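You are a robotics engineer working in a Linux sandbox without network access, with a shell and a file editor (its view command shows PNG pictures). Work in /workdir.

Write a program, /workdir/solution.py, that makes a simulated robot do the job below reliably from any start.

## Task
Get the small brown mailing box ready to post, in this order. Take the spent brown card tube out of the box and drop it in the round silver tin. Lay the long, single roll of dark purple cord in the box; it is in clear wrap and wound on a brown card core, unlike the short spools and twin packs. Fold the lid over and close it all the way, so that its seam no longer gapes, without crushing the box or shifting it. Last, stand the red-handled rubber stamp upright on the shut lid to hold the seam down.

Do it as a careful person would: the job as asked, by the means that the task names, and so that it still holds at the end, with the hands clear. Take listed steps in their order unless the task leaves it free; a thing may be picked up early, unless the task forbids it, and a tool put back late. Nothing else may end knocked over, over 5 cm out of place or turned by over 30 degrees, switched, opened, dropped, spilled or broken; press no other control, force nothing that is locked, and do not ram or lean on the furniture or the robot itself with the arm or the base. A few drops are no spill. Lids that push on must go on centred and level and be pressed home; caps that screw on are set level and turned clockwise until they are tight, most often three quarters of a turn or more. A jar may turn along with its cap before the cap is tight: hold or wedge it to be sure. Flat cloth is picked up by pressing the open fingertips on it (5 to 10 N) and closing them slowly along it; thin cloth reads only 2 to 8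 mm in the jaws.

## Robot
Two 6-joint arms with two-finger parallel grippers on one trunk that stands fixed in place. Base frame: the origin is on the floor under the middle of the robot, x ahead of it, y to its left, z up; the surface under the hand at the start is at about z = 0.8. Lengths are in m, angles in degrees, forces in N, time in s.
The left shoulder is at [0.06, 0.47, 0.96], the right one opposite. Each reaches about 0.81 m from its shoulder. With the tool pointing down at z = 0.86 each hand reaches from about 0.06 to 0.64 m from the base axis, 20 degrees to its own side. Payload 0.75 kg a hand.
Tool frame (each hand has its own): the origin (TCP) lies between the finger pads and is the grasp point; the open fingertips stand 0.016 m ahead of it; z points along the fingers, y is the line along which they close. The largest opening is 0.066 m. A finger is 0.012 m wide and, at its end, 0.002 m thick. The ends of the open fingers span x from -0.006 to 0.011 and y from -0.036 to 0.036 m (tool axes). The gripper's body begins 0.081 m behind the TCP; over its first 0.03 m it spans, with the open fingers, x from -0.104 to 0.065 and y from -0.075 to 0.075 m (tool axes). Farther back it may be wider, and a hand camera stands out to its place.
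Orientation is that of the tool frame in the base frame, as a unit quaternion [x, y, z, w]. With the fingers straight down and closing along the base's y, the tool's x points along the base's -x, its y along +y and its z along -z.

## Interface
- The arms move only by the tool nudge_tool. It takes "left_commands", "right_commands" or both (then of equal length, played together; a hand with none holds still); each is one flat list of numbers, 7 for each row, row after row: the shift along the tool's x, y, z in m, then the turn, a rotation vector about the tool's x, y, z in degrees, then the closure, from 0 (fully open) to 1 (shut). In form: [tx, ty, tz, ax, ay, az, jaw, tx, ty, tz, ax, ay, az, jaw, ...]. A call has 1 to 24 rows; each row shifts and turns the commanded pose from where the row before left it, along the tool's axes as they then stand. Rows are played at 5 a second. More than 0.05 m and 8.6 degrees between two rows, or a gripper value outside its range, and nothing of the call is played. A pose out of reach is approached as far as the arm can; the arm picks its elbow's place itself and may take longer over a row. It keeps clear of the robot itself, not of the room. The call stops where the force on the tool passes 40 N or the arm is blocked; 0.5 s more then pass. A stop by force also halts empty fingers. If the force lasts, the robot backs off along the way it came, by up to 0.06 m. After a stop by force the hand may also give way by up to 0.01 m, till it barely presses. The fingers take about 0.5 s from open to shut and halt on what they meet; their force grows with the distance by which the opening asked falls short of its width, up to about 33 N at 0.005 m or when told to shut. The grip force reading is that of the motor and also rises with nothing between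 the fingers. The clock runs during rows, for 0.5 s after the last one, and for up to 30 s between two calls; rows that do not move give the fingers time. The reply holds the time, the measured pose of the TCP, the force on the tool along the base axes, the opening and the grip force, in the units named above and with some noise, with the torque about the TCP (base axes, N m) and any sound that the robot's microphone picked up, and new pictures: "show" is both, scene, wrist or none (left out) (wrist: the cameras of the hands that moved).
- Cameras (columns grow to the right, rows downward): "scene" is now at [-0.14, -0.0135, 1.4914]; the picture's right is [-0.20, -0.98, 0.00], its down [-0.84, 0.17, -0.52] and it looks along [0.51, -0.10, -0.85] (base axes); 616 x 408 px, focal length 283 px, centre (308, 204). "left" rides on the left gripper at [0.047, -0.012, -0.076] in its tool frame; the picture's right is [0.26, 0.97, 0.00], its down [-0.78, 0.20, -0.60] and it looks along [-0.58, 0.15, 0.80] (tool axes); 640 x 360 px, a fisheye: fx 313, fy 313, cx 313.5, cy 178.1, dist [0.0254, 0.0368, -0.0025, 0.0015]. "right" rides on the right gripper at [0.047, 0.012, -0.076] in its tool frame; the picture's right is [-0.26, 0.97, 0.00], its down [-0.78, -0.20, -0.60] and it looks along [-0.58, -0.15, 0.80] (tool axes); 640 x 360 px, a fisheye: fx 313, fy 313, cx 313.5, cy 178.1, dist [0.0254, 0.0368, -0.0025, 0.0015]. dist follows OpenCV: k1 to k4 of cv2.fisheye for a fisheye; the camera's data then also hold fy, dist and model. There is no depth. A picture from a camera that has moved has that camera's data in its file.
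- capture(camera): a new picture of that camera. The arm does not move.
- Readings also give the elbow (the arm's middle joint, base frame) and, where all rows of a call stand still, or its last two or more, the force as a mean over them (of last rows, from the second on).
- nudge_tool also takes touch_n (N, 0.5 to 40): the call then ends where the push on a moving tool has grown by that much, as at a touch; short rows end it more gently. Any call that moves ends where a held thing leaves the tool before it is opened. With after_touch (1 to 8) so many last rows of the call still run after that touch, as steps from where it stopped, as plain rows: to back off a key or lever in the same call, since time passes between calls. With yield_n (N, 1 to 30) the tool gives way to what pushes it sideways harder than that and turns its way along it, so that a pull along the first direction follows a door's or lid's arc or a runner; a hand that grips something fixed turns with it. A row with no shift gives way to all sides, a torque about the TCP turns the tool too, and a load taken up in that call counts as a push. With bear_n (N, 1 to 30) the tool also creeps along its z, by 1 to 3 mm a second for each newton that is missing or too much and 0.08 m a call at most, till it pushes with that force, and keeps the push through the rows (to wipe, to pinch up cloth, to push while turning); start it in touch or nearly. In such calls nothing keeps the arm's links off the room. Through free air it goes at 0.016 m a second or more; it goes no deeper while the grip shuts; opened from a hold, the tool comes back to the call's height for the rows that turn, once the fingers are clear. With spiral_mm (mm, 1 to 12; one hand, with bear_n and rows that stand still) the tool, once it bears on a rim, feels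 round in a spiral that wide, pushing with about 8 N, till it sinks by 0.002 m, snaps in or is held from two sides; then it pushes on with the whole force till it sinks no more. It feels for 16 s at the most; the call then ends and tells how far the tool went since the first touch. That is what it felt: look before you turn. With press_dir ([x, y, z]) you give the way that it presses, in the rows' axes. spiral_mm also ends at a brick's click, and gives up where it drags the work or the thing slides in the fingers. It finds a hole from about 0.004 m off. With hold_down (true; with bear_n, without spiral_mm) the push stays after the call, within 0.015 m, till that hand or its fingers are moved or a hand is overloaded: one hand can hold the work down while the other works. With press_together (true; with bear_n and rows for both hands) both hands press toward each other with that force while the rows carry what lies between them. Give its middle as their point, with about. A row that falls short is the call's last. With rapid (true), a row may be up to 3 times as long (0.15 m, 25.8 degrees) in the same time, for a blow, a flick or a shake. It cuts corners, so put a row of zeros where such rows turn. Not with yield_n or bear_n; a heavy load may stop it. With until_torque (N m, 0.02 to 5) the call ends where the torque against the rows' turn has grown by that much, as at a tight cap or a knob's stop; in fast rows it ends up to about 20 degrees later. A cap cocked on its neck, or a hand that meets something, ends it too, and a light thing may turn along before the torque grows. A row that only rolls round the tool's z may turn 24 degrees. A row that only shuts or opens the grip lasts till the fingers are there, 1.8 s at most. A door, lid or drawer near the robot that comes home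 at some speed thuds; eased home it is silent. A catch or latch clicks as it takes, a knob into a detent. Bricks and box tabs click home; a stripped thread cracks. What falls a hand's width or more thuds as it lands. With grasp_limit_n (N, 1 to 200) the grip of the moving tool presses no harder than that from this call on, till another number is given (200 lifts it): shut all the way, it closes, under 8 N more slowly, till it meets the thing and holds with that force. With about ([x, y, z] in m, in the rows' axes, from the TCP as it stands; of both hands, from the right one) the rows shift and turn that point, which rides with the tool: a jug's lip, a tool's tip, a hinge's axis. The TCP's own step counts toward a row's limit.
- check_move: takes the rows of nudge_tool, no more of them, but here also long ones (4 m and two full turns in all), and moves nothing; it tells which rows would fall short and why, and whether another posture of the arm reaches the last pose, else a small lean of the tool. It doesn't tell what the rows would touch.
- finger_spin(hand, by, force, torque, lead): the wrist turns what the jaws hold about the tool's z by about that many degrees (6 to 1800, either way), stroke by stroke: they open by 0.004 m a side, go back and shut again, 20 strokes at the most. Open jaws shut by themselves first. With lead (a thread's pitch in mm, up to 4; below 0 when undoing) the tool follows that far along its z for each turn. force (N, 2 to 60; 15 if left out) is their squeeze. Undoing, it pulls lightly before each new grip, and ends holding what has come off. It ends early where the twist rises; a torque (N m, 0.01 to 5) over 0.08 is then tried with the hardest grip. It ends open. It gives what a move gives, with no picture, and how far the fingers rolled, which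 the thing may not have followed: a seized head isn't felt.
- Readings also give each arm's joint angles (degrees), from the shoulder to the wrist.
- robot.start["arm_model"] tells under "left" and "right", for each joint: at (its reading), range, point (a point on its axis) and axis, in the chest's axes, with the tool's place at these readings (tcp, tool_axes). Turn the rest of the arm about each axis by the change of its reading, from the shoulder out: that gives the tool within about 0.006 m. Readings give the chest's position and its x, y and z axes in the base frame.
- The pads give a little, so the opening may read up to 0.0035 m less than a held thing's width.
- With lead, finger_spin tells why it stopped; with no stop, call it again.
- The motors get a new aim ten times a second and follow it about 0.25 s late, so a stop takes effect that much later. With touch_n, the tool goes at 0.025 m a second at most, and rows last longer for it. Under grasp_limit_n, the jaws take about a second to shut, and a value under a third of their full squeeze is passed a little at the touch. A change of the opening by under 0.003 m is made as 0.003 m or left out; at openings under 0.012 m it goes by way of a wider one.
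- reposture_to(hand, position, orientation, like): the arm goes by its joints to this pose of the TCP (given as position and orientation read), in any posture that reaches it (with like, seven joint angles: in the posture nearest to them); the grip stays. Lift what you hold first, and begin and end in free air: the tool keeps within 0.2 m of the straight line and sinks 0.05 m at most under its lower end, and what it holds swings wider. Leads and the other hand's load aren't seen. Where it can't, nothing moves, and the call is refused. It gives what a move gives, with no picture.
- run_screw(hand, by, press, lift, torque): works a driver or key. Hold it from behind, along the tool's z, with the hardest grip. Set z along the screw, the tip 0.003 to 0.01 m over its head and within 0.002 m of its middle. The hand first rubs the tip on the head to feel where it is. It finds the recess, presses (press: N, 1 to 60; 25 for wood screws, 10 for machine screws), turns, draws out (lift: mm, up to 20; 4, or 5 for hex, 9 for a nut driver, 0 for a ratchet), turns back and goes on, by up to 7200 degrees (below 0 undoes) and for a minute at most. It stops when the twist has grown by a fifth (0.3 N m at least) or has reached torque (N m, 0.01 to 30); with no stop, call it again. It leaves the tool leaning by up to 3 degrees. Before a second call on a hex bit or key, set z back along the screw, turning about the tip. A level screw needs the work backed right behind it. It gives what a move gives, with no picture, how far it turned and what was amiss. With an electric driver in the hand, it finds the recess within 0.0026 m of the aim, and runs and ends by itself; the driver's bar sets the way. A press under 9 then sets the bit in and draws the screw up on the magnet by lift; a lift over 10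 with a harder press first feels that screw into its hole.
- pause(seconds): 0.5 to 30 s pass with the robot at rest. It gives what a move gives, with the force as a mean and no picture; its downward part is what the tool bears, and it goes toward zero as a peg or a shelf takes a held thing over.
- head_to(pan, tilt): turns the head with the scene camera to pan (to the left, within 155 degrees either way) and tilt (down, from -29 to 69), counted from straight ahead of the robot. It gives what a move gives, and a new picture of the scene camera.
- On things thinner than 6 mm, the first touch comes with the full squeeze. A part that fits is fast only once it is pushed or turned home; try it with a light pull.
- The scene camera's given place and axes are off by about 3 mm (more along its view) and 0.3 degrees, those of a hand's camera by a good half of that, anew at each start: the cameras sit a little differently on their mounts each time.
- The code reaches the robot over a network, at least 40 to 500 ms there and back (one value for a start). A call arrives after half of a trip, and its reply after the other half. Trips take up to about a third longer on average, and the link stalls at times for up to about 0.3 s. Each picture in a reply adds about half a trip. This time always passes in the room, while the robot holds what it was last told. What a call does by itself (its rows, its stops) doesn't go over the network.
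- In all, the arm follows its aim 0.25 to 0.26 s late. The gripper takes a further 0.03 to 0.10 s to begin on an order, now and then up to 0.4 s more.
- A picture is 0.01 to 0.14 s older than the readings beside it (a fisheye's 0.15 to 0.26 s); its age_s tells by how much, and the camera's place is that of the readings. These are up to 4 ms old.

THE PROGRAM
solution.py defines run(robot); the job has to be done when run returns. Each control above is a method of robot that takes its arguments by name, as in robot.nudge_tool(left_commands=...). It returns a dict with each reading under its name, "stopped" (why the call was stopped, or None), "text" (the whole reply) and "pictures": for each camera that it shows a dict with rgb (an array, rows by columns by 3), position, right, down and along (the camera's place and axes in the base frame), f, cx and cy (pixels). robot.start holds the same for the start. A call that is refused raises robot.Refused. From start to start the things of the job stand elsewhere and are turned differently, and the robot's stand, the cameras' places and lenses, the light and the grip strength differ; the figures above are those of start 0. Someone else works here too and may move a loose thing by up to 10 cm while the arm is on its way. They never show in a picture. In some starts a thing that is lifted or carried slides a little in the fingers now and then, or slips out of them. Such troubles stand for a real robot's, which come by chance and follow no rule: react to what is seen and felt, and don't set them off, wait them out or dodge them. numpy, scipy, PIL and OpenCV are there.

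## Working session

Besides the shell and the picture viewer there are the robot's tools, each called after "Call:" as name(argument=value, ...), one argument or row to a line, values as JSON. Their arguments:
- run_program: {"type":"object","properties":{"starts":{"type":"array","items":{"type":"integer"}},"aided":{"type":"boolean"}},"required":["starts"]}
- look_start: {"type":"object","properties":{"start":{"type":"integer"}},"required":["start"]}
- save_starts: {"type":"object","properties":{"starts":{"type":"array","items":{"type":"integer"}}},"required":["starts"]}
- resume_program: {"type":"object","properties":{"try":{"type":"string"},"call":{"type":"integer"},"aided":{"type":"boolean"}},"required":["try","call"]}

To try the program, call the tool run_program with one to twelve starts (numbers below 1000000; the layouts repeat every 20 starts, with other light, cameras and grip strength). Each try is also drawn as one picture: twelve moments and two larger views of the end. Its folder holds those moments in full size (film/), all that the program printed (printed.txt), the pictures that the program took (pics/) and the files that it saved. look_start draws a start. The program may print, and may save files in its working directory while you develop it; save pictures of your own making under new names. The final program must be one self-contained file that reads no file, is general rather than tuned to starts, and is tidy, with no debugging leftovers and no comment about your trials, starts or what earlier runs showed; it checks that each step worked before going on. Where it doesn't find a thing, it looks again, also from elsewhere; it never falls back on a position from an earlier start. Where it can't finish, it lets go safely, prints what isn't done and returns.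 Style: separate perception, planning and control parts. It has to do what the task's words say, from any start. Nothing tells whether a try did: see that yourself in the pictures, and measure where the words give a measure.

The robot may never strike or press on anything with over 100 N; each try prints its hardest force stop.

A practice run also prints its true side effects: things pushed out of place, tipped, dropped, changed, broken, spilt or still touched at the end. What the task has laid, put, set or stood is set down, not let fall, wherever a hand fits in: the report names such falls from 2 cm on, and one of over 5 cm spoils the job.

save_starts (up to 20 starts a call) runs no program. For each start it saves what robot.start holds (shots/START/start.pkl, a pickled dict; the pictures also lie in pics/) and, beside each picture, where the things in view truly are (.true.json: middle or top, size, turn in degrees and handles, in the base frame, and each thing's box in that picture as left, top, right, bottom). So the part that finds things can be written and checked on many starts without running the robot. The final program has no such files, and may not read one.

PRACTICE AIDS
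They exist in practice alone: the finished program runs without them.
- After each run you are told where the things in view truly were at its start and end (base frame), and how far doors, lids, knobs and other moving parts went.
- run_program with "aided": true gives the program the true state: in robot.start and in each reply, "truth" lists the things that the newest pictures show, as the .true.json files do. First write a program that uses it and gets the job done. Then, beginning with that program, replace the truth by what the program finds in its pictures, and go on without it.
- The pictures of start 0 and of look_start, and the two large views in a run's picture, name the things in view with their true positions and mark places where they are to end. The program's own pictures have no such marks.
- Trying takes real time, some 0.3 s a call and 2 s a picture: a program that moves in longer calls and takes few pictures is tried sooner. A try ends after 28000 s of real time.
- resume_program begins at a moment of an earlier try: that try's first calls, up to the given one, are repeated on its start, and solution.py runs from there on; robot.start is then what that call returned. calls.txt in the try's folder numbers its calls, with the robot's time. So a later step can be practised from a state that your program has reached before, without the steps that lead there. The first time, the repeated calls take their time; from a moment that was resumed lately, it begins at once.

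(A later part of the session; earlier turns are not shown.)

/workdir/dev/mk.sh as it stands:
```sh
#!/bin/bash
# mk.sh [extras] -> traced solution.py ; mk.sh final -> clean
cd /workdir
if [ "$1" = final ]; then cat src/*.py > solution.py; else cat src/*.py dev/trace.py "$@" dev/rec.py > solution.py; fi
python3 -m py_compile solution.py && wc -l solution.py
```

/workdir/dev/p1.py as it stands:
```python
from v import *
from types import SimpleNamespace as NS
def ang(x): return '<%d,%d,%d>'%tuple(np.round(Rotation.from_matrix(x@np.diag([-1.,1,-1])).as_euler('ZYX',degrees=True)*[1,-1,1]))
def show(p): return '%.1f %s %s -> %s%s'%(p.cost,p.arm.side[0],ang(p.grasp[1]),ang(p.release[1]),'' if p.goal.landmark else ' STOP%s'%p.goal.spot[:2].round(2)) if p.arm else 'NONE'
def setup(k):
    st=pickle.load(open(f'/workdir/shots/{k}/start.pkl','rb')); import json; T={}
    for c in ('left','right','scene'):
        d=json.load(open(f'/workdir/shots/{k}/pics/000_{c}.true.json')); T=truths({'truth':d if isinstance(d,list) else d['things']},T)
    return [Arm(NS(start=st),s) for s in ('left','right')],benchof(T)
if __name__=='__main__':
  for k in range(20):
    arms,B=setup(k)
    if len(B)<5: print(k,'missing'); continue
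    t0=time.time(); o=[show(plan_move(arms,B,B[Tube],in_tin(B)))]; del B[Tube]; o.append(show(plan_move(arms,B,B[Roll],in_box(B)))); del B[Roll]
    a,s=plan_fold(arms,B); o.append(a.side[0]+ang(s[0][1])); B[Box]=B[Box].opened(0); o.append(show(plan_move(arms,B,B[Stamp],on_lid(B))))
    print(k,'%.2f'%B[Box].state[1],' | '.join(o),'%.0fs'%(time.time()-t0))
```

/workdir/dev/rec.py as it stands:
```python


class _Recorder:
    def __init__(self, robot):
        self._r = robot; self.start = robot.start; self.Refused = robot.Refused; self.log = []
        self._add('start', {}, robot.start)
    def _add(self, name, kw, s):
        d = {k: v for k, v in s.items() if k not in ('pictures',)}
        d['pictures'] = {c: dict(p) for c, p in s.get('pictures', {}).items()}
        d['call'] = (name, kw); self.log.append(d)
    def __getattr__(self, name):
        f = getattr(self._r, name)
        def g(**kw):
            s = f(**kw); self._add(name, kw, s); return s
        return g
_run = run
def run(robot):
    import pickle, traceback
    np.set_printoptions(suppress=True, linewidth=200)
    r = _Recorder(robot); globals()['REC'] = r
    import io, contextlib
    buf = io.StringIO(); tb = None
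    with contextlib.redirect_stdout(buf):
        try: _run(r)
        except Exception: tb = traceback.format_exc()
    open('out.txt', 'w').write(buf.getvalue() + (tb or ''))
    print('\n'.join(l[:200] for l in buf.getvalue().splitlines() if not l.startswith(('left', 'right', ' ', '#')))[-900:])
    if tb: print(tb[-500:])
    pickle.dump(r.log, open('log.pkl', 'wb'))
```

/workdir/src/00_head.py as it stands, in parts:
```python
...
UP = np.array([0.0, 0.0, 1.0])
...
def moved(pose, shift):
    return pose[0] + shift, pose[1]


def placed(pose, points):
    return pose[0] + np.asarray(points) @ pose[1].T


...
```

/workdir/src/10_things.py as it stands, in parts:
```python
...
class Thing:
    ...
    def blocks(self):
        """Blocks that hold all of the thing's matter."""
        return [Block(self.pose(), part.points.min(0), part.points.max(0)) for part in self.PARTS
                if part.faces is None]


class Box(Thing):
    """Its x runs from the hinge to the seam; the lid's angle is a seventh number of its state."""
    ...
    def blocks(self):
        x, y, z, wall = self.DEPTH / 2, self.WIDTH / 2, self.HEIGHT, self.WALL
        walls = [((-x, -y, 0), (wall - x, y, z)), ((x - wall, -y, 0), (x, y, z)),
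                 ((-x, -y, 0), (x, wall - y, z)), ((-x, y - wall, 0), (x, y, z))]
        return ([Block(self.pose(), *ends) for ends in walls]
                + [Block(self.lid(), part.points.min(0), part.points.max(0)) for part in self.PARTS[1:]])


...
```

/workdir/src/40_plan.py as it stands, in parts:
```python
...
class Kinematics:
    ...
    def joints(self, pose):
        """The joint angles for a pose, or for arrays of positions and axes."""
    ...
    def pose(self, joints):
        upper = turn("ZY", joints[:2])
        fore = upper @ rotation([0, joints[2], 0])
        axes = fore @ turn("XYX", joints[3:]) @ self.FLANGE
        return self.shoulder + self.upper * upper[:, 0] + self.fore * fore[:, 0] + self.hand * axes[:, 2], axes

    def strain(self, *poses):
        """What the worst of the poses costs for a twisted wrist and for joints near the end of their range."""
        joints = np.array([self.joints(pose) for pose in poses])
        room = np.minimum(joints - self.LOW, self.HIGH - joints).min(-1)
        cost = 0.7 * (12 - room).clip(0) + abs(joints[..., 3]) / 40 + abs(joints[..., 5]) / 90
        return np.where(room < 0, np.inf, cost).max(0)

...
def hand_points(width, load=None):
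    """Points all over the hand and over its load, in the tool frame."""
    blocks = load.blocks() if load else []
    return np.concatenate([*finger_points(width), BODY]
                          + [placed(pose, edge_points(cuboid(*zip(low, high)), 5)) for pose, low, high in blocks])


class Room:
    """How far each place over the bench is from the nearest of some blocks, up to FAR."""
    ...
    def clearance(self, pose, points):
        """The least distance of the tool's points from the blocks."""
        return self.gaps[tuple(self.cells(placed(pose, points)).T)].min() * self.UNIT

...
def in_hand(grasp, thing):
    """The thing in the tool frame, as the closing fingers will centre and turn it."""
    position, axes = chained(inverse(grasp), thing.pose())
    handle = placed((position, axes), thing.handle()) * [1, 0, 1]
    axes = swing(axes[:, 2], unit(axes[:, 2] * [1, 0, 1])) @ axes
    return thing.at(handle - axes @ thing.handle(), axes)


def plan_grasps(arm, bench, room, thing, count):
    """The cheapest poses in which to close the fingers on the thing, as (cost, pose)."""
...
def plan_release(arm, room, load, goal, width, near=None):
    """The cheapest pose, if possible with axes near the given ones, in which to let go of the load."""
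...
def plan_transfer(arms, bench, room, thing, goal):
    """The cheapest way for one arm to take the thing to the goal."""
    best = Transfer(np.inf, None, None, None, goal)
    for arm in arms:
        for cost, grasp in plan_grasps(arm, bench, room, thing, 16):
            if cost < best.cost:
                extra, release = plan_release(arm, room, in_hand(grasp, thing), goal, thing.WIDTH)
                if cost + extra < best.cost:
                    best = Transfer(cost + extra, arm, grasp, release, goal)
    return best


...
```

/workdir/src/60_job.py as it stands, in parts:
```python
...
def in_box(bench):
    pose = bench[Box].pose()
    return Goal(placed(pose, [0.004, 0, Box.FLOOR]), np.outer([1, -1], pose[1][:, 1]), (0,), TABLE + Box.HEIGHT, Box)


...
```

```bash
cd /workdir; sed -i 's/plan_grasps(arm, bench, room, thing, 16)/plan_grasps(arm, bench, room, thing, 60)/' src/40_plan.py; cd dev; timeout 500 python3 -u p1.py
```

```text
0 0.00 6.2 r <120,26,0> -> <30,10,0> | 16.2 l <0,10,0> -> <-88,11,-8> | l<-60,18,0> | 0.4 r <45,18,0> -> <60,18,0> 6s
1 0.00 6.2 r <120,26,0> -> <45,2,0> | 16.1 l <0,10,0> -> <-88,11,-8> | r<60,18,0> | 0.4 r <45,18,0> -> <60,18,0> 8s
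2 0.00 6.2 r <120,26,0> -> <45,2,0> | 16.1 l <0,10,0> -> <-88,11,-8> | r<60,18,0> | 0.2 r <30,18,0> -> <60,18,0> 6s
3 0.00 6.1 r <120,26,0> -> <30,10,0> | 16.2 l <0,10,0> -> <-88,11,-8> | l<-60,18,0> | 0.2 r <30,18,0> -> <60,18,0> 6s
4 0.00 6.0 r <120,26,0> -> <30,10,0> | 16.1 l <0,10,0> -> <-88,11,-8> | r<60,18,0> | 0.5 r <30,18,0> -> <60,18,0> 5s
5 0.10 9.7 l <-105,18,-8> -> <-75,34,0> | 13.3 l <0,2,0> -> <-90,3,-8> | l<-60,18,0> | 6.0 l <-75,42,0> -> <-75,42,0> 4s
6 0.00 6.2 r <120,26,0> -> <45,10,0> | 16.2 l <0,10,0> -> <-88,11,-8> | l<-60,18,0> | 0.3 r <45,18,0> -> <60,18,0> 6s
7 0.00 6.2 r <120,26,0> -> <30,10,0> | 16.1 l <0,10,0> -> <-88,11,-8> | r<60,18,0> | 0.3 r <30,18,0> -> <60,18,0> 6s
8 0.10 11.6 r <105,42,0> -> <60,10,0> | 13.3 l <0,2,0> -> <-90,3,-8> | l<-60,18,0> | 9.5 l <-75,50,0> -> <45,50,0> 4s
9 0.10 11.5 r <105,42,0> -> <60,10,0> | 13.3 l <0,2,0> -> <-90,3,-8> | l<-60,18,0> | 2.1 l <-75,34,0> -> <-45,34,0> 4s
10 missing
11 0.00 6.2 r <120,26,0> -> <45,10,0> | 16.2 l <0,10,0> -> <-88,11,-8> | r<60,18,0> | 0.3 r <45,18,0> -> <60,18,0> 8s
12 0.00 6.1 r <120,26,0> -> <30,18,0> | 16.2 l <0,10,0> -> <-88,11,-8> | l<-60,18,0> | 0.2 r <45,18,0> -> <60,18,0> 5s
13 0.00 6.2 r <120,26,0> -> <30,18,0> | 16.1 l <0,10,0> -> <-88,11,-8> | r<60,18,0> | 0.5 r <15,18,0> -> <60,18,0> 6s
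14 0.00 6.1 r <120,26,0> -> <30,10,0> | 16.1 l <0,10,0> -> <-88,11,-8> | r<60,18,0> | 0.2 r <15,18,0> -> <60,18,0> 5s
15 0.05 9.0 r <120,42,-8> -> <60,18,0> | 13.3 l <0,2,0> -> <-90,3,-8> | l<-60,18,0> | 2.1 r <60,26,0> -> <60,26,0> 7s
16 0.00 6.2 r <120,26,0> -> <30,10,0> | 16.2 l <0,10,0> -> <-88,11,-8> | l<-60,18,0> | 0.2 r <45,18,0> -> <60,18,0> 5s
17 missing
18 missing
19 0.05 9.0 r <120,42,-8> -> <60,18,0> | 13.3 l <0,2,0> -> <-90,3,-8> | l<-60,18,0> | 6.7 r <15,18,0> -> <60,18,0> 11s
```

```bash
cd /workdir/dev; cat > p2.py <<'E'
from p1 import *
for k in (0,5):
  arms,B=setup(k); del B[Tube]; kind,g=Roll,in_box
  room=Room(B.blocks(kind)); arm=arms[0]
  for c,p in plan_grasps(arm,B,room,B[kind],60):
    if abs(p[1][1,0])>.3 or p[1][0,0]>0: continue
    L=in_hand(p,B[kind]); c2,r=plan_release(arm,room,L,g(B),kind.WIDTH)
    if r: print(ang(p[1]),round(c,1),L.pose()[0].round(3),round(c2,1),ang(r[1]),r[0].round(3),arm.kinematics.joints(r).round(),arm.kinematics.strain(r).round(1),[room.clearance(moved(r,UP*z),hand_points(.052)) for z in (0,.028,.056)])
E
timeout 300 python3 -u p2.py
```

```text
<0,10,0> 4.0 [-0.     0.     0.011] 12.2 <-88,11,-8> [0.395 0.002 0.83 ] [-50. -27.  42. -14.  72.  43.] 0.8 [np.float64(0.004), np.float64(0.0112), np.float64(0.0224)]
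<0,10,-8> 4.8 [0.    0.    0.011] 12.4 <-89,11,-8> [0.395 0.002 0.83 ] [-50. -27.  42. -14.  72.  43.] 0.8 [np.float64(0.004), np.float64(0.0112), np.float64(0.0224)]
<0,10,8> 5.4 [0.    0.    0.011] 12.4 <-89,11,-8> [0.395 0.002 0.83 ] [-50. -27.  42. -14.  72.  43.] 0.8 [np.float64(0.004), np.float64(0.0112), np.float64(0.0224)]
<0,2,0> 2.9 [-0.     0.     0.006] 14.2 <-90,3,-8> [0.395 0.1   0.825] [-45. -39.  64.  -8.  68.  48.] 0.7 [np.float64(0.002), np.float64(0.0112), np.float64(0.0224)]
<0,10,0> 3.8 [-0.     0.     0.011] 10.3 <-88,11,-8> [0.395 0.102 0.83 ] [-42. -42.  71. -15.  61.  54.] 1.0 [np.float64(0.004), np.float64(0.0112), np.float64(0.0224)]
<0,2,0> 4.1 [-0.     0.     0.011] 9.2 <-90,3,-8> [0.396 0.101 0.83 ] [-45. -39.  64.  -8.  69.  48.] 0.7 [np.float64(0.0048000000000000004), np.float64(0.0112), np.float64(0.027800000000000002)]
<0,-6,0> 4.6 [0.    0.    0.006] 13.0 <-91,-5,-8> [0.395 0.099 0.825] [-47. -34.  56.  -2.  77.  44.] 0.6 [np.float64(0.0028), np.float64(0.0112), np.float64(0.0224)]
<0,10,-8> 4.8 [0.    0.    0.011] 10.2 <-89,11,-8> [0.395 0.102 0.83 ] [-42. -42.  71. -15.  61.  54.] 1.0 [np.float64(0.004), np.float64(0.0112), np.float64(0.0224)]
<0,10,8> 5.3 [0.    0.    0.011] 10.2 <-89,11,-8> [0.395 0.102 0.83 ] [-42. -42.  71. -15.  61.  54.] 1.0 [np.float64(0.004), np.float64(0.0112), np.float64(0.0224)]
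<0,2,-8> 5.3 [-0.    -0.     0.011] 9.2 <-90,3,-8> [0.396 0.101 0.83 ] [-45. -39.  63.  -8.  69.  48.] 0.7 [np.float64(0.0048000000000000004), np.float64(0.0112), np.float64(0.027800000000000002)]
<0,2,8> 5.5 [-0.    -0.     0.011] 9.2 <-90,3,-8> [0.396 0.101 0.83 ] [-45. -39.  63.  -8.  69.  48.] 0.7 [np.float64(0.0048000000000000004), np.float64(0.0112), np.float64(0.027800000000000002)]
<0,-6,0> 5.8 [-0.     0.     0.011] 9.5 <-91,-5,-8> [0.396 0.099 0.83 ] [-47. -35.  56.  -2.  78.  44.] 0.6 [np.float64(0.0048000000000000004), np.float64(0.0112), np.float64(0.026000000000000002)]
<0,-6,8> 7.1 [-0.     0.     0.011] 9.5 <-91,-5,-8> [0.396 0.099 0.83 ] [-47. -35.  56.  -2.  78.  44.] 0.6 [np.float64(0.0048000000000000004), np.float64(0.0112), np.float64(0.026000000000000002)]
<0,-6,-8> 7.1 [-0.    -0.     0.011] 9.5 <-91,-5,-8> [0.396 0.099 0.83 ] [-47. -35.  56.  -2.  78.  44.] 0.6 [np.float64(0.0048000000000000004), np.float64(0.0112), np.float64(0.026000000000000002)]
```

```bash
cd /workdir/dev; cat > p2.py <<'E'
from p1 import *
for k in (0,5,15):
  arms,B=setup(k); del B[Tube]; kind=Roll
  room=Room(B.blocks(kind)); arm=arms[0]
  for off in (-.009,-.006,-.003,0,.003):
    g=in_box(B); g=g._replace(spot=placed(B[Box].pose(),[off,0,Box.FLOOR]))
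    p=plan_transfer(arms,B,room,B[Roll],g); print(k,off,show(p),in_hand(p.grasp,B[Roll]).pose()[0].round(3),room.clearance(p.release,hand_points(.052)),arm.kinematics.joints(p.release).round())
E
timeout 300 python3 -u p2.py; cat fing.py | head -30
```

```text
0 -0.009 13.3 l <-180,18,0> -> <-85,16,-16> [-0.     0.     0.011] 0.006 [-48. -29.  47. -24.  71.  48.]
0 -0.006 15.2 l <-180,18,0> -> <-85,16,-16> [-0.     0.     0.011] 0.0048000000000000004 [-47. -28.  46. -24.  71.  48.]
0 -0.003 12.9 l <0,10,0> -> <-88,11,-8> [0.    0.    0.006] 0.0048000000000000004 [-51. -28.  44. -14.  71.  43.]
0 0 14.7 l <-180,-14,0> -> <92,-15,8> [0.    0.    0.006] 0.006 [ -49.  -30.   49.  -17.   66. -134.]
0 0.003 16.0 l <0,10,0> -> <-88,11,-8> [-0.     0.     0.011] 0.004 [-50. -27.  42. -14.  72.  43.]
5 -0.009 7.8 l <0,2,0> -> <-89,3,-16> [-0.     0.     0.006] 0.009000000000000001 [-44. -36.  60. -14.  76.  50.]
5 -0.006 10.9 l <0,10,0> -> <-87,11,-16> [0.    0.    0.006] 0.006 [-41. -40.  67. -20.  68.  56.]
5 -0.003 11.9 l <0,2,0> -> <-90,3,-8> [-0.     0.     0.006] 0.005200000000000001 [-45. -39.  66.  -8.  68.  48.]
5 0 11.4 l <0,2,0> -> <-90,3,-8> [-0.     0.     0.011] 0.006 [-45. -40.  65.  -8.  69.  48.]
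5 0.003 13.3 l <0,2,0> -> <-90,3,-8> [-0.     0.     0.011] 0.0048000000000000004 [-45. -39.  64.  -8.  69.  48.]
15 -0.009 7.8 l <0,2,0> -> <-89,3,-16> [-0.     0.     0.006] 0.009000000000000001 [-47. -28.  45. -14.  82.  45.]
15 -0.006 10.9 l <0,10,0> -> <-87,11,-16> [0.    0.    0.006] 0.006 [-45. -33.  54. -20.  73.  50.]
15 -0.003 11.9 l <0,2,0> -> <-90,3,-8> [-0.     0.     0.006] 0.005200000000000001 [-49. -32.  51.  -8.  74.  43.]
15 0 11.0 l <-180,2,0> -> <-90,1,-8> [0.    0.    0.011] 0.008 [-49. -31.  48.  -7.  78.  42.]
15 0.003 13.3 l <0,2,0> -> <-90,3,-8> [-0.     0.     0.011] 0.0048000000000000004 [-48. -31.  49.  -8.  75.  44.]
import sys,pickle,cv2; sys.path.insert(0,'dev')
from truecam import *
def rays(p,uv):
    m=(uv-[p['cx'],p['cy']])/p['f']; td=np.linalg.norm(m,axis=1); th=td.copy(); k=p['dist']
    for i in range(8): th=td/(1+k[0]*th**2+k[1]*th**4+k[2]*th**6+k[3]*th**8)
    return np.c_[m/td[:,None]*np.sin(th)[:,None],np.cos(th)]
for h,pts in (('right',{-1:[(213,134),(222,152),(205,300),(200,358),(100,208),(205,170),(135,340)],1:[(403,86),(405,110),(515,350),(425,130),(560,115)]}),):
    d=pickle.load(open('shots/0/start.pkl','rb')); p=d['pictures'][h]
    Rt=Rot.from_quat(d[h+'_orientation']).as_matrix(); t=Rt.T@(p['position']-np.array(d[h+'_position'])); R=Rt.T@camR(p)
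    print(t,R.T)
    for s,uv in pts.items():
        r=rays(p,np.array(uv,float))@R.T
        print(s,(t+r*((s*.033-t[1])/r[:,1])[:,None]).round(4))
# how much the fingers move in the picture from start to start
acc={}
for h in('left','right'):
    a=0
    for s in range(20):
        im=cv2.imread(f'shots/{s}/pics/000_{h}.png'); a=a+(cv2.GaussianBlur(im,(0,0),1).max(2)<100)*1.
    acc[h]=(a/20*255).astype(np.uint8)
cv2.imwrite('dev/m.png',cv2.resize(np.hstack([acc['left'],acc['right']]),None,fx=1.4,fy=1.4))
```

```bash
cd /workdir; sed -i 's/\[0.004, 0, Box.FLOOR\]/[-0.002, 0, Box.FLOOR]/' src/60_job.py; bash dev/mk.sh
```

```text
1476 solution.py
```

Call:
run_program(
  starts=[1],
  aided=true,
)

```text
start 1: the program ran to its end; ended at 800 s after 437 calls; force stops 0; side effects: none; picture: runs/012_start1/film.png
truly, at the start (base frame, m): spent card core middle [0.39, 0.0, 0.825], turned -90.0 degrees; scrap tin top [0.327, -0.153, 0.804], turned 58.0 degrees; wrapped purple cone middle [0.444, 0.176, 0.815], turned -90.0 degrees; mailing box top [0.39, 0.0, 0.804], turned 90.0 degrees; mailing box lid middle [0.318, 0.0, 0.901], turned to 110.0 degrees (shut 0.0, open 115.0); rubber stamp middle [0.267, -0.297, 0.839], turned 113.0 degrees; mailing box top top [0.314, 0.0, 0.905], turned 90.0 degrees; scrap tin middle [0.327, -0.153, 0.825], turned 58.0 degrees; kraft mailing box middle [0.39, 0.0, 0.821], turned 90.0 degrees; bench scale tare button middle [0.544, -0.255, 0.819], slid to -0.0 (shut 0.0, open 0.002); whale-fall blue cord spool middle [0.603, 0.089, 0.922], turned -90.0 degrees; prussian blue cord spool middle [0.603, 0.118, 0.922], turned -90.0 degrees; jade blue cord spool middle [0.603, 0.059, 0.922], turned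 -90.0 degrees; iceland blue cord spool middle [0.603, 0.148, 0.922], turned -90.0 degrees; navy twin pack middle [0.562, -0.06, 0.814], turned -93.0 degrees; kraft sample tray middle [0.62, 0.08, 0.944], turned -90.0 degrees
truly, at the end (base frame, m): spent card core middle [0.319, -0.157, 0.825], turned -169.0 degrees; scrap tin top [0.327, -0.153, 0.804], turned 58.0 degrees; wrapped purple cone middle [0.36, 0.247, 0.814], turned 6.0 degrees; mailing box lid middle [0.318, 0.0, 0.901], turned to 110.1 degrees (shut 0.0, open 115.0); rubber stamp middle [0.267, -0.297, 0.839], turned 113.0 degrees; mailing box top top [0.314, 0.0, 0.905], turned 90.0 degrees; sponge middle [0.32, -0.6, 0.816]; scrap tin middle [0.327, -0.153, 0.825], turned 58.0 degrees; empty bobbin middle [0.525, 0.59, 0.822], turned 70.0 degrees; wrapped ivory spool middle [0.554, 0.443, 0.814], turned 46.0 degrees; wrapped coral spool middle [0.538, 0.336, 0.814], turned 72.0 degrees; wrapped lilac spool middle [0.527, 0.291, 0.814], turned 174.0 degrees; red cord sample sachet middle [0.55, -0.565, 0.801], turned -86.0 degrees; blue cord cone middle [0.605, 0.5, 0.862], turned -90.0 degrees; blossom twin pack middle [0.585, 0.389, 0.814], turned -52.0 degrees; green cord sample sachet middle [0.54, -0.645, 0.801], turned -96.0 degrees
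truly, parts that move: mailing box lid turns from 0 (shut) to 115 (open) degrees: 110 at the start, 110 to 110.1 on the way, 110.1 at the end; bench scale tare button slides from 0 (shut) to 2 (open) mm: -0 at the start, -0 to -0 on the way, -0 at the end; spray bottle trigger turns from 0 (shut) to 20 (open) degrees: -0 at the start, -0 to -0 on the way, -0 at the end
Stopped: there is no room to set the roll of cord down.
Not done: lay the roll of cord in the box; close the lid; stand the stamp on the lid.
```

```bash
cd /workdir; cut -c1-210 runs/012_start1/out.txt | head -150
```

```text
   1 travel left ([0.22 0.45 1.05] <0,0,0>) => None 0s
   2 travel right ([ 0.22 -0.45  1.05] <0,0,0>) => None 0s
   3 find  => S(0.86 Box[0.3836 0.0028] yaw -0.2 lid 97.1) 1s
   3 find  => S(0.87 Tin[ 0.3203 -0.1491  0.8   ] z[ 0. -0.  1.]) 0s
   3 find  => S(0.88 Stamp[ 0.2609 -0.2937  0.8   ] z[-0. -0.  1.]) 6s
   3 find  => S(0.79 Roll[0.4276 0.1733 0.8152] z[ 1.   -0.01 -0.  ]) 1s
   4 travel right ([ 0.436 -0.088  0.959] <120,18,0>) => None 0s
   4 grip right 0.066 => None at [ 0.4334 -0.083   0.957 ] w0.066 F[-15. -15.  -2.] 0s
   5 align  => S(0.95 Box[0.3835 0.0026] yaw -1.4 lid 107.6) d[-5.  3.  2.] e[ 0.4  0.2 -0.5  0.4  0.9  2.4] 1s
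   5 find  => S(0.87 Tube[0.3836 0.0039 0.825 ] z[0.01 0.01 1.  ]) d[0. 0. 0.] e[ 0.4  0.1 -0.5  0.4  0.9  2.4] 1s
   5 plan_move  => T(6.5 right ([0.385 0.002 0.842] <120,26,0>) -> ([ 0.322 -0.147  0.862] <45,10,0>) Tin) 8s
   6 grip right 0.038 => None at [ 0.4291 -0.0774  0.959 ] w0.038 F[-6. -3.  0.] 0s
   7 travel right ([ 0.394 -0.014  0.878] <120,26,0>) => None 0s
   7 settle right ([ 0.394 -0.014  0.878] <120,26,0>) 0.004 => True at [ 0.3916 -0.0137  0.8785] w0.038 F[4. 2. 6.] 0s
   8 align  => S(0.91 Tube[0.3837 0.0035 0.825 ] z[0.01 0.01 1.  ]) d[-1.  3. -1.] e[ 1.   0.2 -0.6 -0.3  0.4  2.1] 0s
   9 settle right ([ 0.39  -0.008  0.865] <120,26,0>) => True at [ 0.389  -0.0072  0.8638] w0.038 F[4. 3. 6.] 0s
  11 settle right ([0.385 0.002 0.842] <120,26,0>) => True at [0.3859 0.0025 0.8425] w0.038 F[-16. -17.   2.] 0s
  12 grip right 0 6.000 => None at [0.3858 0.0034 0.8433] w0.023 F[-8. -8.  3.] 0s
  13 rise right 0.025 => True at [0.3854 0.0023 0.8571] w0.023 F[-1. -2. -9.] 0s
  13 pick right Tube ([0.385 0.002 0.842] <120,26,0>) 0.007 => True 0s
  15 travel right ([ 0.323 -0.147  0.909] <45,10,0>) => None 0s
  16 find_in_hand Tube[ 0.0067 -0.      0.0171] z[-0.44  0.   -0.9 ] => S(0.85 Tube[ 0.0061 -0.0001  0.0174] z[-0.43 -0.   -0.9 ]) 1s
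  16 align  => S(0.64 Tin[ 0.3203 -0.1491  0.8   ] z[ 0. -0.  1.]) d[-1.  0. -1.] e[ 1.   0.3 -0.5 -0.3  0.4  2. ] 0s
  18 settle right ([ 0.322 -0.147  0.901] <45,10,0>) => True at [ 0.3226 -0.1483  0.9016] w0.022 F[2. 0. 6.] 0s
  19 lower right ([ 0.322 -0.147  0.862] <45,10,0>) => True 0s
  20 grip right 0.034 => None at [ 0.321 -0.147  0.862] w0.035 F[4. 4. 0.] 0s
  21 rise right 0.086 => True at [ 0.3206 -0.1448  0.9438] w0.035 F[-1. -1. -9.] 0s
  21 put right <45,10,0> => True 1s
  22 travel right ([ 0.284 -0.185  0.928] <45,10,0>) => None 0s
  23 grip right 0.066 => None at [ 0.2842 -0.1876  0.9267] w0.066 F[2. 1. 1.] 0s
  24 align  => S(0.86 Tin[ 0.3206 -0.1491  0.8   ] z[ 0. -0.  1.]) d[-1.  1.  1.] e[ 1.3  0.1 -0.5 -0.4  0.4  1.7] 0s
  24 find  => S(0.85 Tube[ 0.3134 -0.1531  0.825 ] z[ 0. -0.  1.]) d[ 0. -0. -0.] e[ 1.3  0.1 -0.5 -0.4  0.4  1.7] 1s
  25 travel right ([ 0.22 -0.45  1.05] <0,0,0>) => None 0s
  26 travel left ([0.427 0.078 0.972] <-120,10,0>) => None 0s
  26 grip left 0.066 => None at [0.4201 0.0699 0.9722] w0.066 F[-17.  16.  -4.] 0s
  27 align  => S(0.83 Box[0.3834 0.0028] yaw -0.2 lid 105.9) d[-4.  4.  8.] e[-0.1 -0.5 -0.8  0.1  2.3 -1.4] 1s
  28 travel left ([0.425 0.173 0.917] <179,-22,0>) => None 0s
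  28 grip left 0.066 => None at [0.4231 0.1717 0.9123] w0.066 F[ 12. -11.  -1.] 0s
  29 find  => S(0.91 Roll[0.432  0.1738 0.8152] z[ 1.    0.04 -0.  ]) d[ 0. -0.  0.] e[-0.1 -0.5 -0.8  0.1  2.3 -1.4] 1s
  29 plan_move  => T(18.1 left ([0.429 0.174 0.826] <2,18,0>) -> ([0.384 0.006 0.829] <-85,17,-16>) Box) 3s
  31 travel left ([0.369 0.171 0.895] <2,18,0>) => None 0s
  31 grip left 0.066 => None at [0.3674 0.1699 0.8981] w0.066 F[ 2. -2.  6.] 0s
  32 find  => S(0.89 Roll[0.4377 0.1759 0.8151] z[1.   0.03 0.  ]) d[ 0. -0.  1.] e[-0.1 -0.6 -0.8  0.1  2.3 -1.4] 1s
  32 plan_move  => T(18.0 left ([0.434 0.176 0.826] <2,18,0>) -> ([0.384 0.006 0.829] <-85,17,-16>) Box) 3s
  32 grip left 0.066 => None at [0.3672 0.1701 0.8966] w0.066 F[ 0. -1.  6.] 0s
  33 travel left ([0.422 0.176 0.864] <2,18,0>) => None 0s
  33 settle left ([0.422 0.176 0.864] <2,18,0>) 0.004 => True at [0.4243 0.1744 0.8639] w0.066 F[-10.   8.   2.] 0s
  34 align  => S(0.93 Roll[0.4379 0.1758 0.8151] z[1.   0.03 0.  ]) d[-1.  2.  1.] e[-0.1 -0.7 -0.7  0.1  2.9 -1.4] 0s
  35 settle left ([0.427 0.176 0.849] <2,18,0>) => True at [0.4261 0.1765 0.8481] w0.066 F[ 1. -2.  5.] 0s
  38 settle left ([0.434 0.176 0.826] <2,18,0>) => True at [0.4356 0.1749 0.8266] w0.066 F[ 6. -8.  9.] 0s
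  39 grip left 0 12.000 => None at [0.4361 0.184  0.826 ] w0.041 F[ 4. -0. 12.] 0s
  40 rise left 0.025 => True at [0.4338 0.1855 0.8431] w0.041 F[-1.  1. -9.] 0s
  40 pick left Roll ([0.434 0.176 0.826] <2,18,0>) 0.008 => True 0s
  40 put left <-85,17,-16> => False 0s
  41 travel left ([0.439 0.184 0.844] <0,18,1>) => None 0s
  42 find_in_hand Roll[ 0.0021 -0.      0.0106] z[-0.95  0.    0.31] => S(0.83 Roll[ 0.0076 -0.0034  0.0094] z[-0.92  0.04  0.39]) 1s
  46 settle left ([0.444 0.187 0.837] <-3,23,1>) => True at [0.4404 0.1905 0.8342] w0.041 F[-1.  1.  3.] 0s
  47 bear_down left 0.007 3 => None at [0.442  0.1908 0.8253] w0.041 F[-1. -0.  8.] 0s
  47 lower left ([0.444 0.187 0.827] <-3,23,1>) => True 0s
  48 grip left 0.053 => None at [0.4426 0.1919 0.8253] w0.052 F[ 1. -1.  4.] 0s
  49 rise left 0.040 => True at [0.4398 0.1938 0.8512] w0.052 F[ 0.  1. -9.] 0s
  49 put left <2,17,1> => True 1s
  49 put_aside left => None 1s
  50 travel left ([0.438 0.239 0.901] <-90,10,0>) => None 0s
  51 grip left 0.066 => None at [0.4378 0.2395 0.8974] w0.066 F[ 2. -3. -6.] 0s
  52 find  => S(0.76 Roll[0.4369 0.1726 0.8151] z[1.   0.09 0.  ]) d[ 0. -0.  1.] e[-0.1 -0.6 -0.8 -0.   2.3 -1.4] 1s
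  52 plan_move  => T(18.1 left ([0.433 0.172 0.826] <5,18,0>) -> ([0.384 0.006 0.829] <-85,17,-16>) Box) 3s
  54 travel left ([0.374 0.167 0.895] <5,18,0>) => None 0s
  54 grip left 0.066 => None at [0.3721 0.1683 0.8941] w0.066 F[ 10. -11.  -2.] 0s
  55 find  => S(0.78 Roll[0.4411 0.1902 0.8152] z[ 1.   -0.06  0.  ]) d[-0. -0. -0.] e[-0.1 -0.5 -0.8  0.   2.3 -1.4] 1s
  55 plan_move  => T(17.9 left ([0.438 0.19  0.826] <-3,18,0>) -> ([0.384 0.006 0.829] <-85,17,-16>) Box) 0s
  55 grip left 0.066 => None at [0.372  0.1684 0.8941] w0.066 F[ 10. -11.  -3.] 0s
  56 travel left ([0.425 0.191 0.864] <-3,18,0>) => None 0s
  57 settle left ([0.425 0.191 0.864] <-3,18,0>) 0.004 => True at [0.4257 0.1924 0.8638] w0.066 F[-6.  6.  4.] 0s
  58 align  => S(0.88 Roll[0.4413 0.19   0.8152] z[ 1.   -0.05  0.  ]) d[-1.  4.  2.] e[ 0.  -0.8 -0.7  0.3  3.3 -1.2] 0s
  61 settle left ([0.43  0.191 0.849] <-3,18,0>) => True at [0.4307 0.1904 0.8481] w0.066 F[-2.  1. -9.] 0s
  63 settle left ([0.438 0.19  0.826] <-3,18,0>) => True at [0.4388 0.1896 0.8269] w0.066 F[-10.   8.   3.] 0s
  64 grip left 0 12.000 => None at [0.4395 0.1919 0.8264] w0.043 F[-3.  2.  8.] 0s
  65 rise left 0.025 => True at [0.4375 0.1932 0.845 ] w0.042 F[ -2.   0. -10.] 0s
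  65 pick left Roll ([0.438 0.19  0.826] <-3,18,0>) 0.010 => True 0s
  65 put left <-85,17,-16> => False 0s
  66 travel left ([0.438 0.19  0.844] <0,18,0>) => None 0s
  67 find_in_hand Roll[ 0.0019 -0.      0.0111] z[-0.95  0.    0.31] => S(0.77 Roll[ 0.0158 -0.0046  0.005 ] z[-0.95 -0.01  0.3 ]) 1s
  69 settle left ([0.454 0.194 0.835] <1,17,0>) => True at [0.4541 0.194  0.8349] w0.042 F[-8.  7.  3.] 0s
  70 bear_down left 0.010 3 => None at [0.4565 0.1927 0.8247] w0.042 F[-2. -0. 11.] 0s
  70 lower left ([0.454 0.194 0.825] <1,17,0>) => True 0s
  71 grip left 0.054 => None at [0.4561 0.1917 0.8252] w0.054 F[-4.  2. -0.] 0s
  72 rise left 0.040 => True at [0.4541 0.1945 0.85  ] w0.054 F[-1.  1. -9.] 0s
  72 put left <-3,17,0> => True 1s
  72 put_aside left => None 1s
  73 travel left ([0.443 0.239 0.903] <-90,10,0>) => None 0s
  74 grip left 0.066 => None at [0.4439 0.2393 0.9016] w0.066 F[-2.  0. -8.] 0s
  75 find  => S(0.77 Roll[0.4525 0.1783 0.8152] z[ 0.99  0.12 -0.  ]) d[ 0. -0.  0.] e[-0.1 -0.5 -0.8  0.   2.3 -1.4] 1s
  75 plan_move  => T(18.1 left ([0.449 0.178 0.826] <7,18,0>) -> ([0.384 0.006 0.829] <-85,17,-16>) Box) 3s
  77 travel left ([0.39  0.171 0.895] <7,18,0>) => None 0s
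  77 grip left 0.066 => None at [0.3878 0.1728 0.8927] w0.066 F[ 11. -11.  -3.] 0s
  78 find  => S(0.87 Roll[0.4571 0.1926 0.8152] z[1.   0.02 0.  ]) d[-0.  0. -0.] e[-0.1 -0.5 -0.7  0.   2.3 -1.4] 2s
  78 plan_move  => T(17.9 left ([0.454 0.193 0.826] <1,18,0>) -> ([0.384 0.006 0.829] <-85,17,-16>) Box) 0s
  78 grip left 0.066 => None at [0.3876 0.1729 0.8927] w0.066 F[ 10. -10.  -3.] 0s
  79 travel left ([0.441 0.192 0.864] <1,18,0>) => None 0s
  80 settle left ([0.441 0.192 0.864] <1,18,0>) 0.004 => True at [0.4408 0.1928 0.8628] w0.066 F[ 2. -2.  6.] 0s
  81 align  => S(0.86 Roll[0.4572 0.1924 0.8152] z[1.   0.03 0.  ]) d[-2.  3.  1.] e[-0.  -0.8 -0.7  0.   3.3 -1.3] 0s
  84 settle left ([0.446 0.192 0.849] <1,18,0>) => True at [0.4468 0.1914 0.8499] w0.066 F[-10.   9.   1.] 0s
  85 settle left ([0.454 0.193 0.826] <1,18,0>) => True at [0.4537 0.1909 0.8267] w0.066 F[-9.  7.  5.] 0s
  86 grip left 0 12.000 => None at [0.4556 0.1908 0.8272] w0.043 F[-11.   8.   2.] 0s
  87 rise left 0.025 => True at [0.4541 0.191  0.846 ] w0.043 F[-0.  0. -9.] 0s
  87 pick left Roll ([0.454 0.193 0.826] <1,18,0>) 0.012 => True 0s
  87 put left <-85,17,-16> => False 0s
  88 travel left ([0.458 0.188 0.845] <0,18,-1>) => None 0s
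  89 find_in_hand Roll[0.0023 0.     0.0118] z[-0.95  0.    0.31] => S(0.82 Roll[ 0.0026 -0.0053  0.0098] z[-0.95 -0.    0.31]) 1s
  93 settle left ([0.459 0.194 0.835] <0,18,-1>) => True at [0.4589 0.193  0.8339] w0.043 F[ 2. -1.  4.] 0s
  94 bear_down left 0.009 3 => None at [0.459  0.1928 0.8249] w0.043 F[ 1. -2. 13.] 0s
  94 lower left ([0.459 0.194 0.825] <0,18,-1>) => True 0s
  95 grip left 0.055 => None at [0.4587 0.1918 0.8253] w0.055 F[-4.  4. -0.] 0s
  96 rise left 0.040 => True at [0.4549 0.1936 0.8492] w0.055 F[-1.  1. -9.] 0s
  96 put left <2,18,-1> => True 1s
  96 put_aside left => None 1s
  97 travel left ([0.46  0.239 0.902] <-90,10,0>) => None 0s
  98 grip left 0.066 => None at [0.4596 0.2394 0.8981] w0.066 F[-0. -0. -8.] 0s
  99 find  => S(0.41 Roll[0.4533 0.191  0.8153] z[ 1.    0.04 -0.  ]) d[-0.  0. -0.] e[-0.1 -0.5 -0.7  0.1  2.3 -1.4] 2s
 100 travel left ([0.22 0.45 1.05] <0,0,0>) => None 0s
 101 find  => S(0.91 Roll[0.4493 0.1864 0.8152] z[ 1.   -0.02 -0.  ]) 1s
 102 travel left ([0.402 0.221 0.898] <-36,15,0>) => None 0s
 102 grip left 0.066 => None at [0.402  0.2188 0.8967] w0.066 F[-9.  7.  1.] 0s
 103 find  => S(0.83 Roll[0.459  0.1795 0.815 ] z[ 1.    0.04 -0.  ]) d[ 1. -1.  2.] e[-0.1 -0.7 -0.9  0.1  2.1 -1.4] 2s
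 103 plan_move  => T(18.0 left ([0.456 0.179 0.825] <2,18,0>) -> ([0.384 0.006 0.829] <-85,17,-16>) Box) 0s
 104 travel left ([0.396 0.177 0.895] <2,18,0>) => None 0s
 104 grip left 0.066 => None at [0.3953 0.1751 0.8958] w0.066 F[-9. 10. -1.] 0s
 105 find  => S(0.93 Roll[0.4596 0.1889 0.8151] z[1.   0.01 0.  ]) d[ 0. -0.  1.] e[-0.1 -0.6 -0.8  0.1  2.3 -1.4] 1s
 105 plan_move  => T(17.9 left ([0.456 0.189 0.826] <0,18,0>) -> ([0.384 0.006 0.829] <-85,17,-16>) Box) 0s
 105 grip left 0.066 => None at [0.3955 0.1748 0.896 ] w0.066 F[-8. 11.  0.] 0s
 106 travel left ([0.444 0.189 0.864] <0,18,0>) => None 0s
 106 settle left ([0.444 0.189 0.864] <0,18,0>) 0.004 => True at [0.4443 0.1898 0.8637] w0.066 F[-10.   8.   2.] 0s
 107 align  => S(0.93 Roll[0.4598 0.1888 0.8151] z[1.   0.01 0.  ]) d[-2.  2.  2.] e[-0.1 -0.8 -0.7  0.   3.1 -1.4] 0s
 108 settle left ([0.448 0.189 0.849] <0,18,0>) => True at [0.448  0.1888 0.8497] w0.066 F[-10.   7.   3.] 0s
 109 settle left ([0.456 0.189 0.826] <0,18,0>) => True at [0.4565 0.1882 0.8273] w0.066 F[-11.   7.   9.] 0s
 110 grip left 0 12.000 => None at [0.4594 0.1891 0.8273] w0.044 F[-10.  11.   4.] 0s
 111 rise left 0.025 => True at [0.458  0.1896 0.8431] w0.044 F[ -1.   0. -10.] 0s
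 111 pick left Roll ([0.456 0.189 0.826] <0,18,0>) 0.014 => True 0s
 111 put left <-85,17,-16> => False 0s
 112 travel left ([0.46  0.188 0.845] <0,18,0>) => None 0s
 113 find_in_hand Roll[ 0.0038 -0.      0.0115] z[-0.95  0.    0.32] => S(0.96 Roll[ 0.0064 -0.0067  0.0051] z[-0.95 -0.01  0.32]) 1s
 117 settle left ([0.464 0.195 0.832] <1,19,0>) => True at [0.4622 0.194  0.8309] w0.044 F[ 3. -2.  4.] 0s
 118 bear_down left 0.009 3 => None at [0.4631 0.194  0.8248] w0.044 F[-1.  1. 10.] 0s
 118 lower left ([0.464 0.195 0.822] <1,19,0>) => True 0s
 119 grip left 0.056 => None at [0.4627 0.1927 0.8251] w0.055 F[-1. -0.  1.] 0s
 120 rise left 0.040 => True at [0.4596 0.194  0.848 ] w0.056 F[ 0.  1. -9.] 0s
 120 put left <1,18,0> => True 1s
 120 put_aside left => None 1s
 121 travel left ([0.459 0.239 0.906] <-90,10,0>) => None 0s
```

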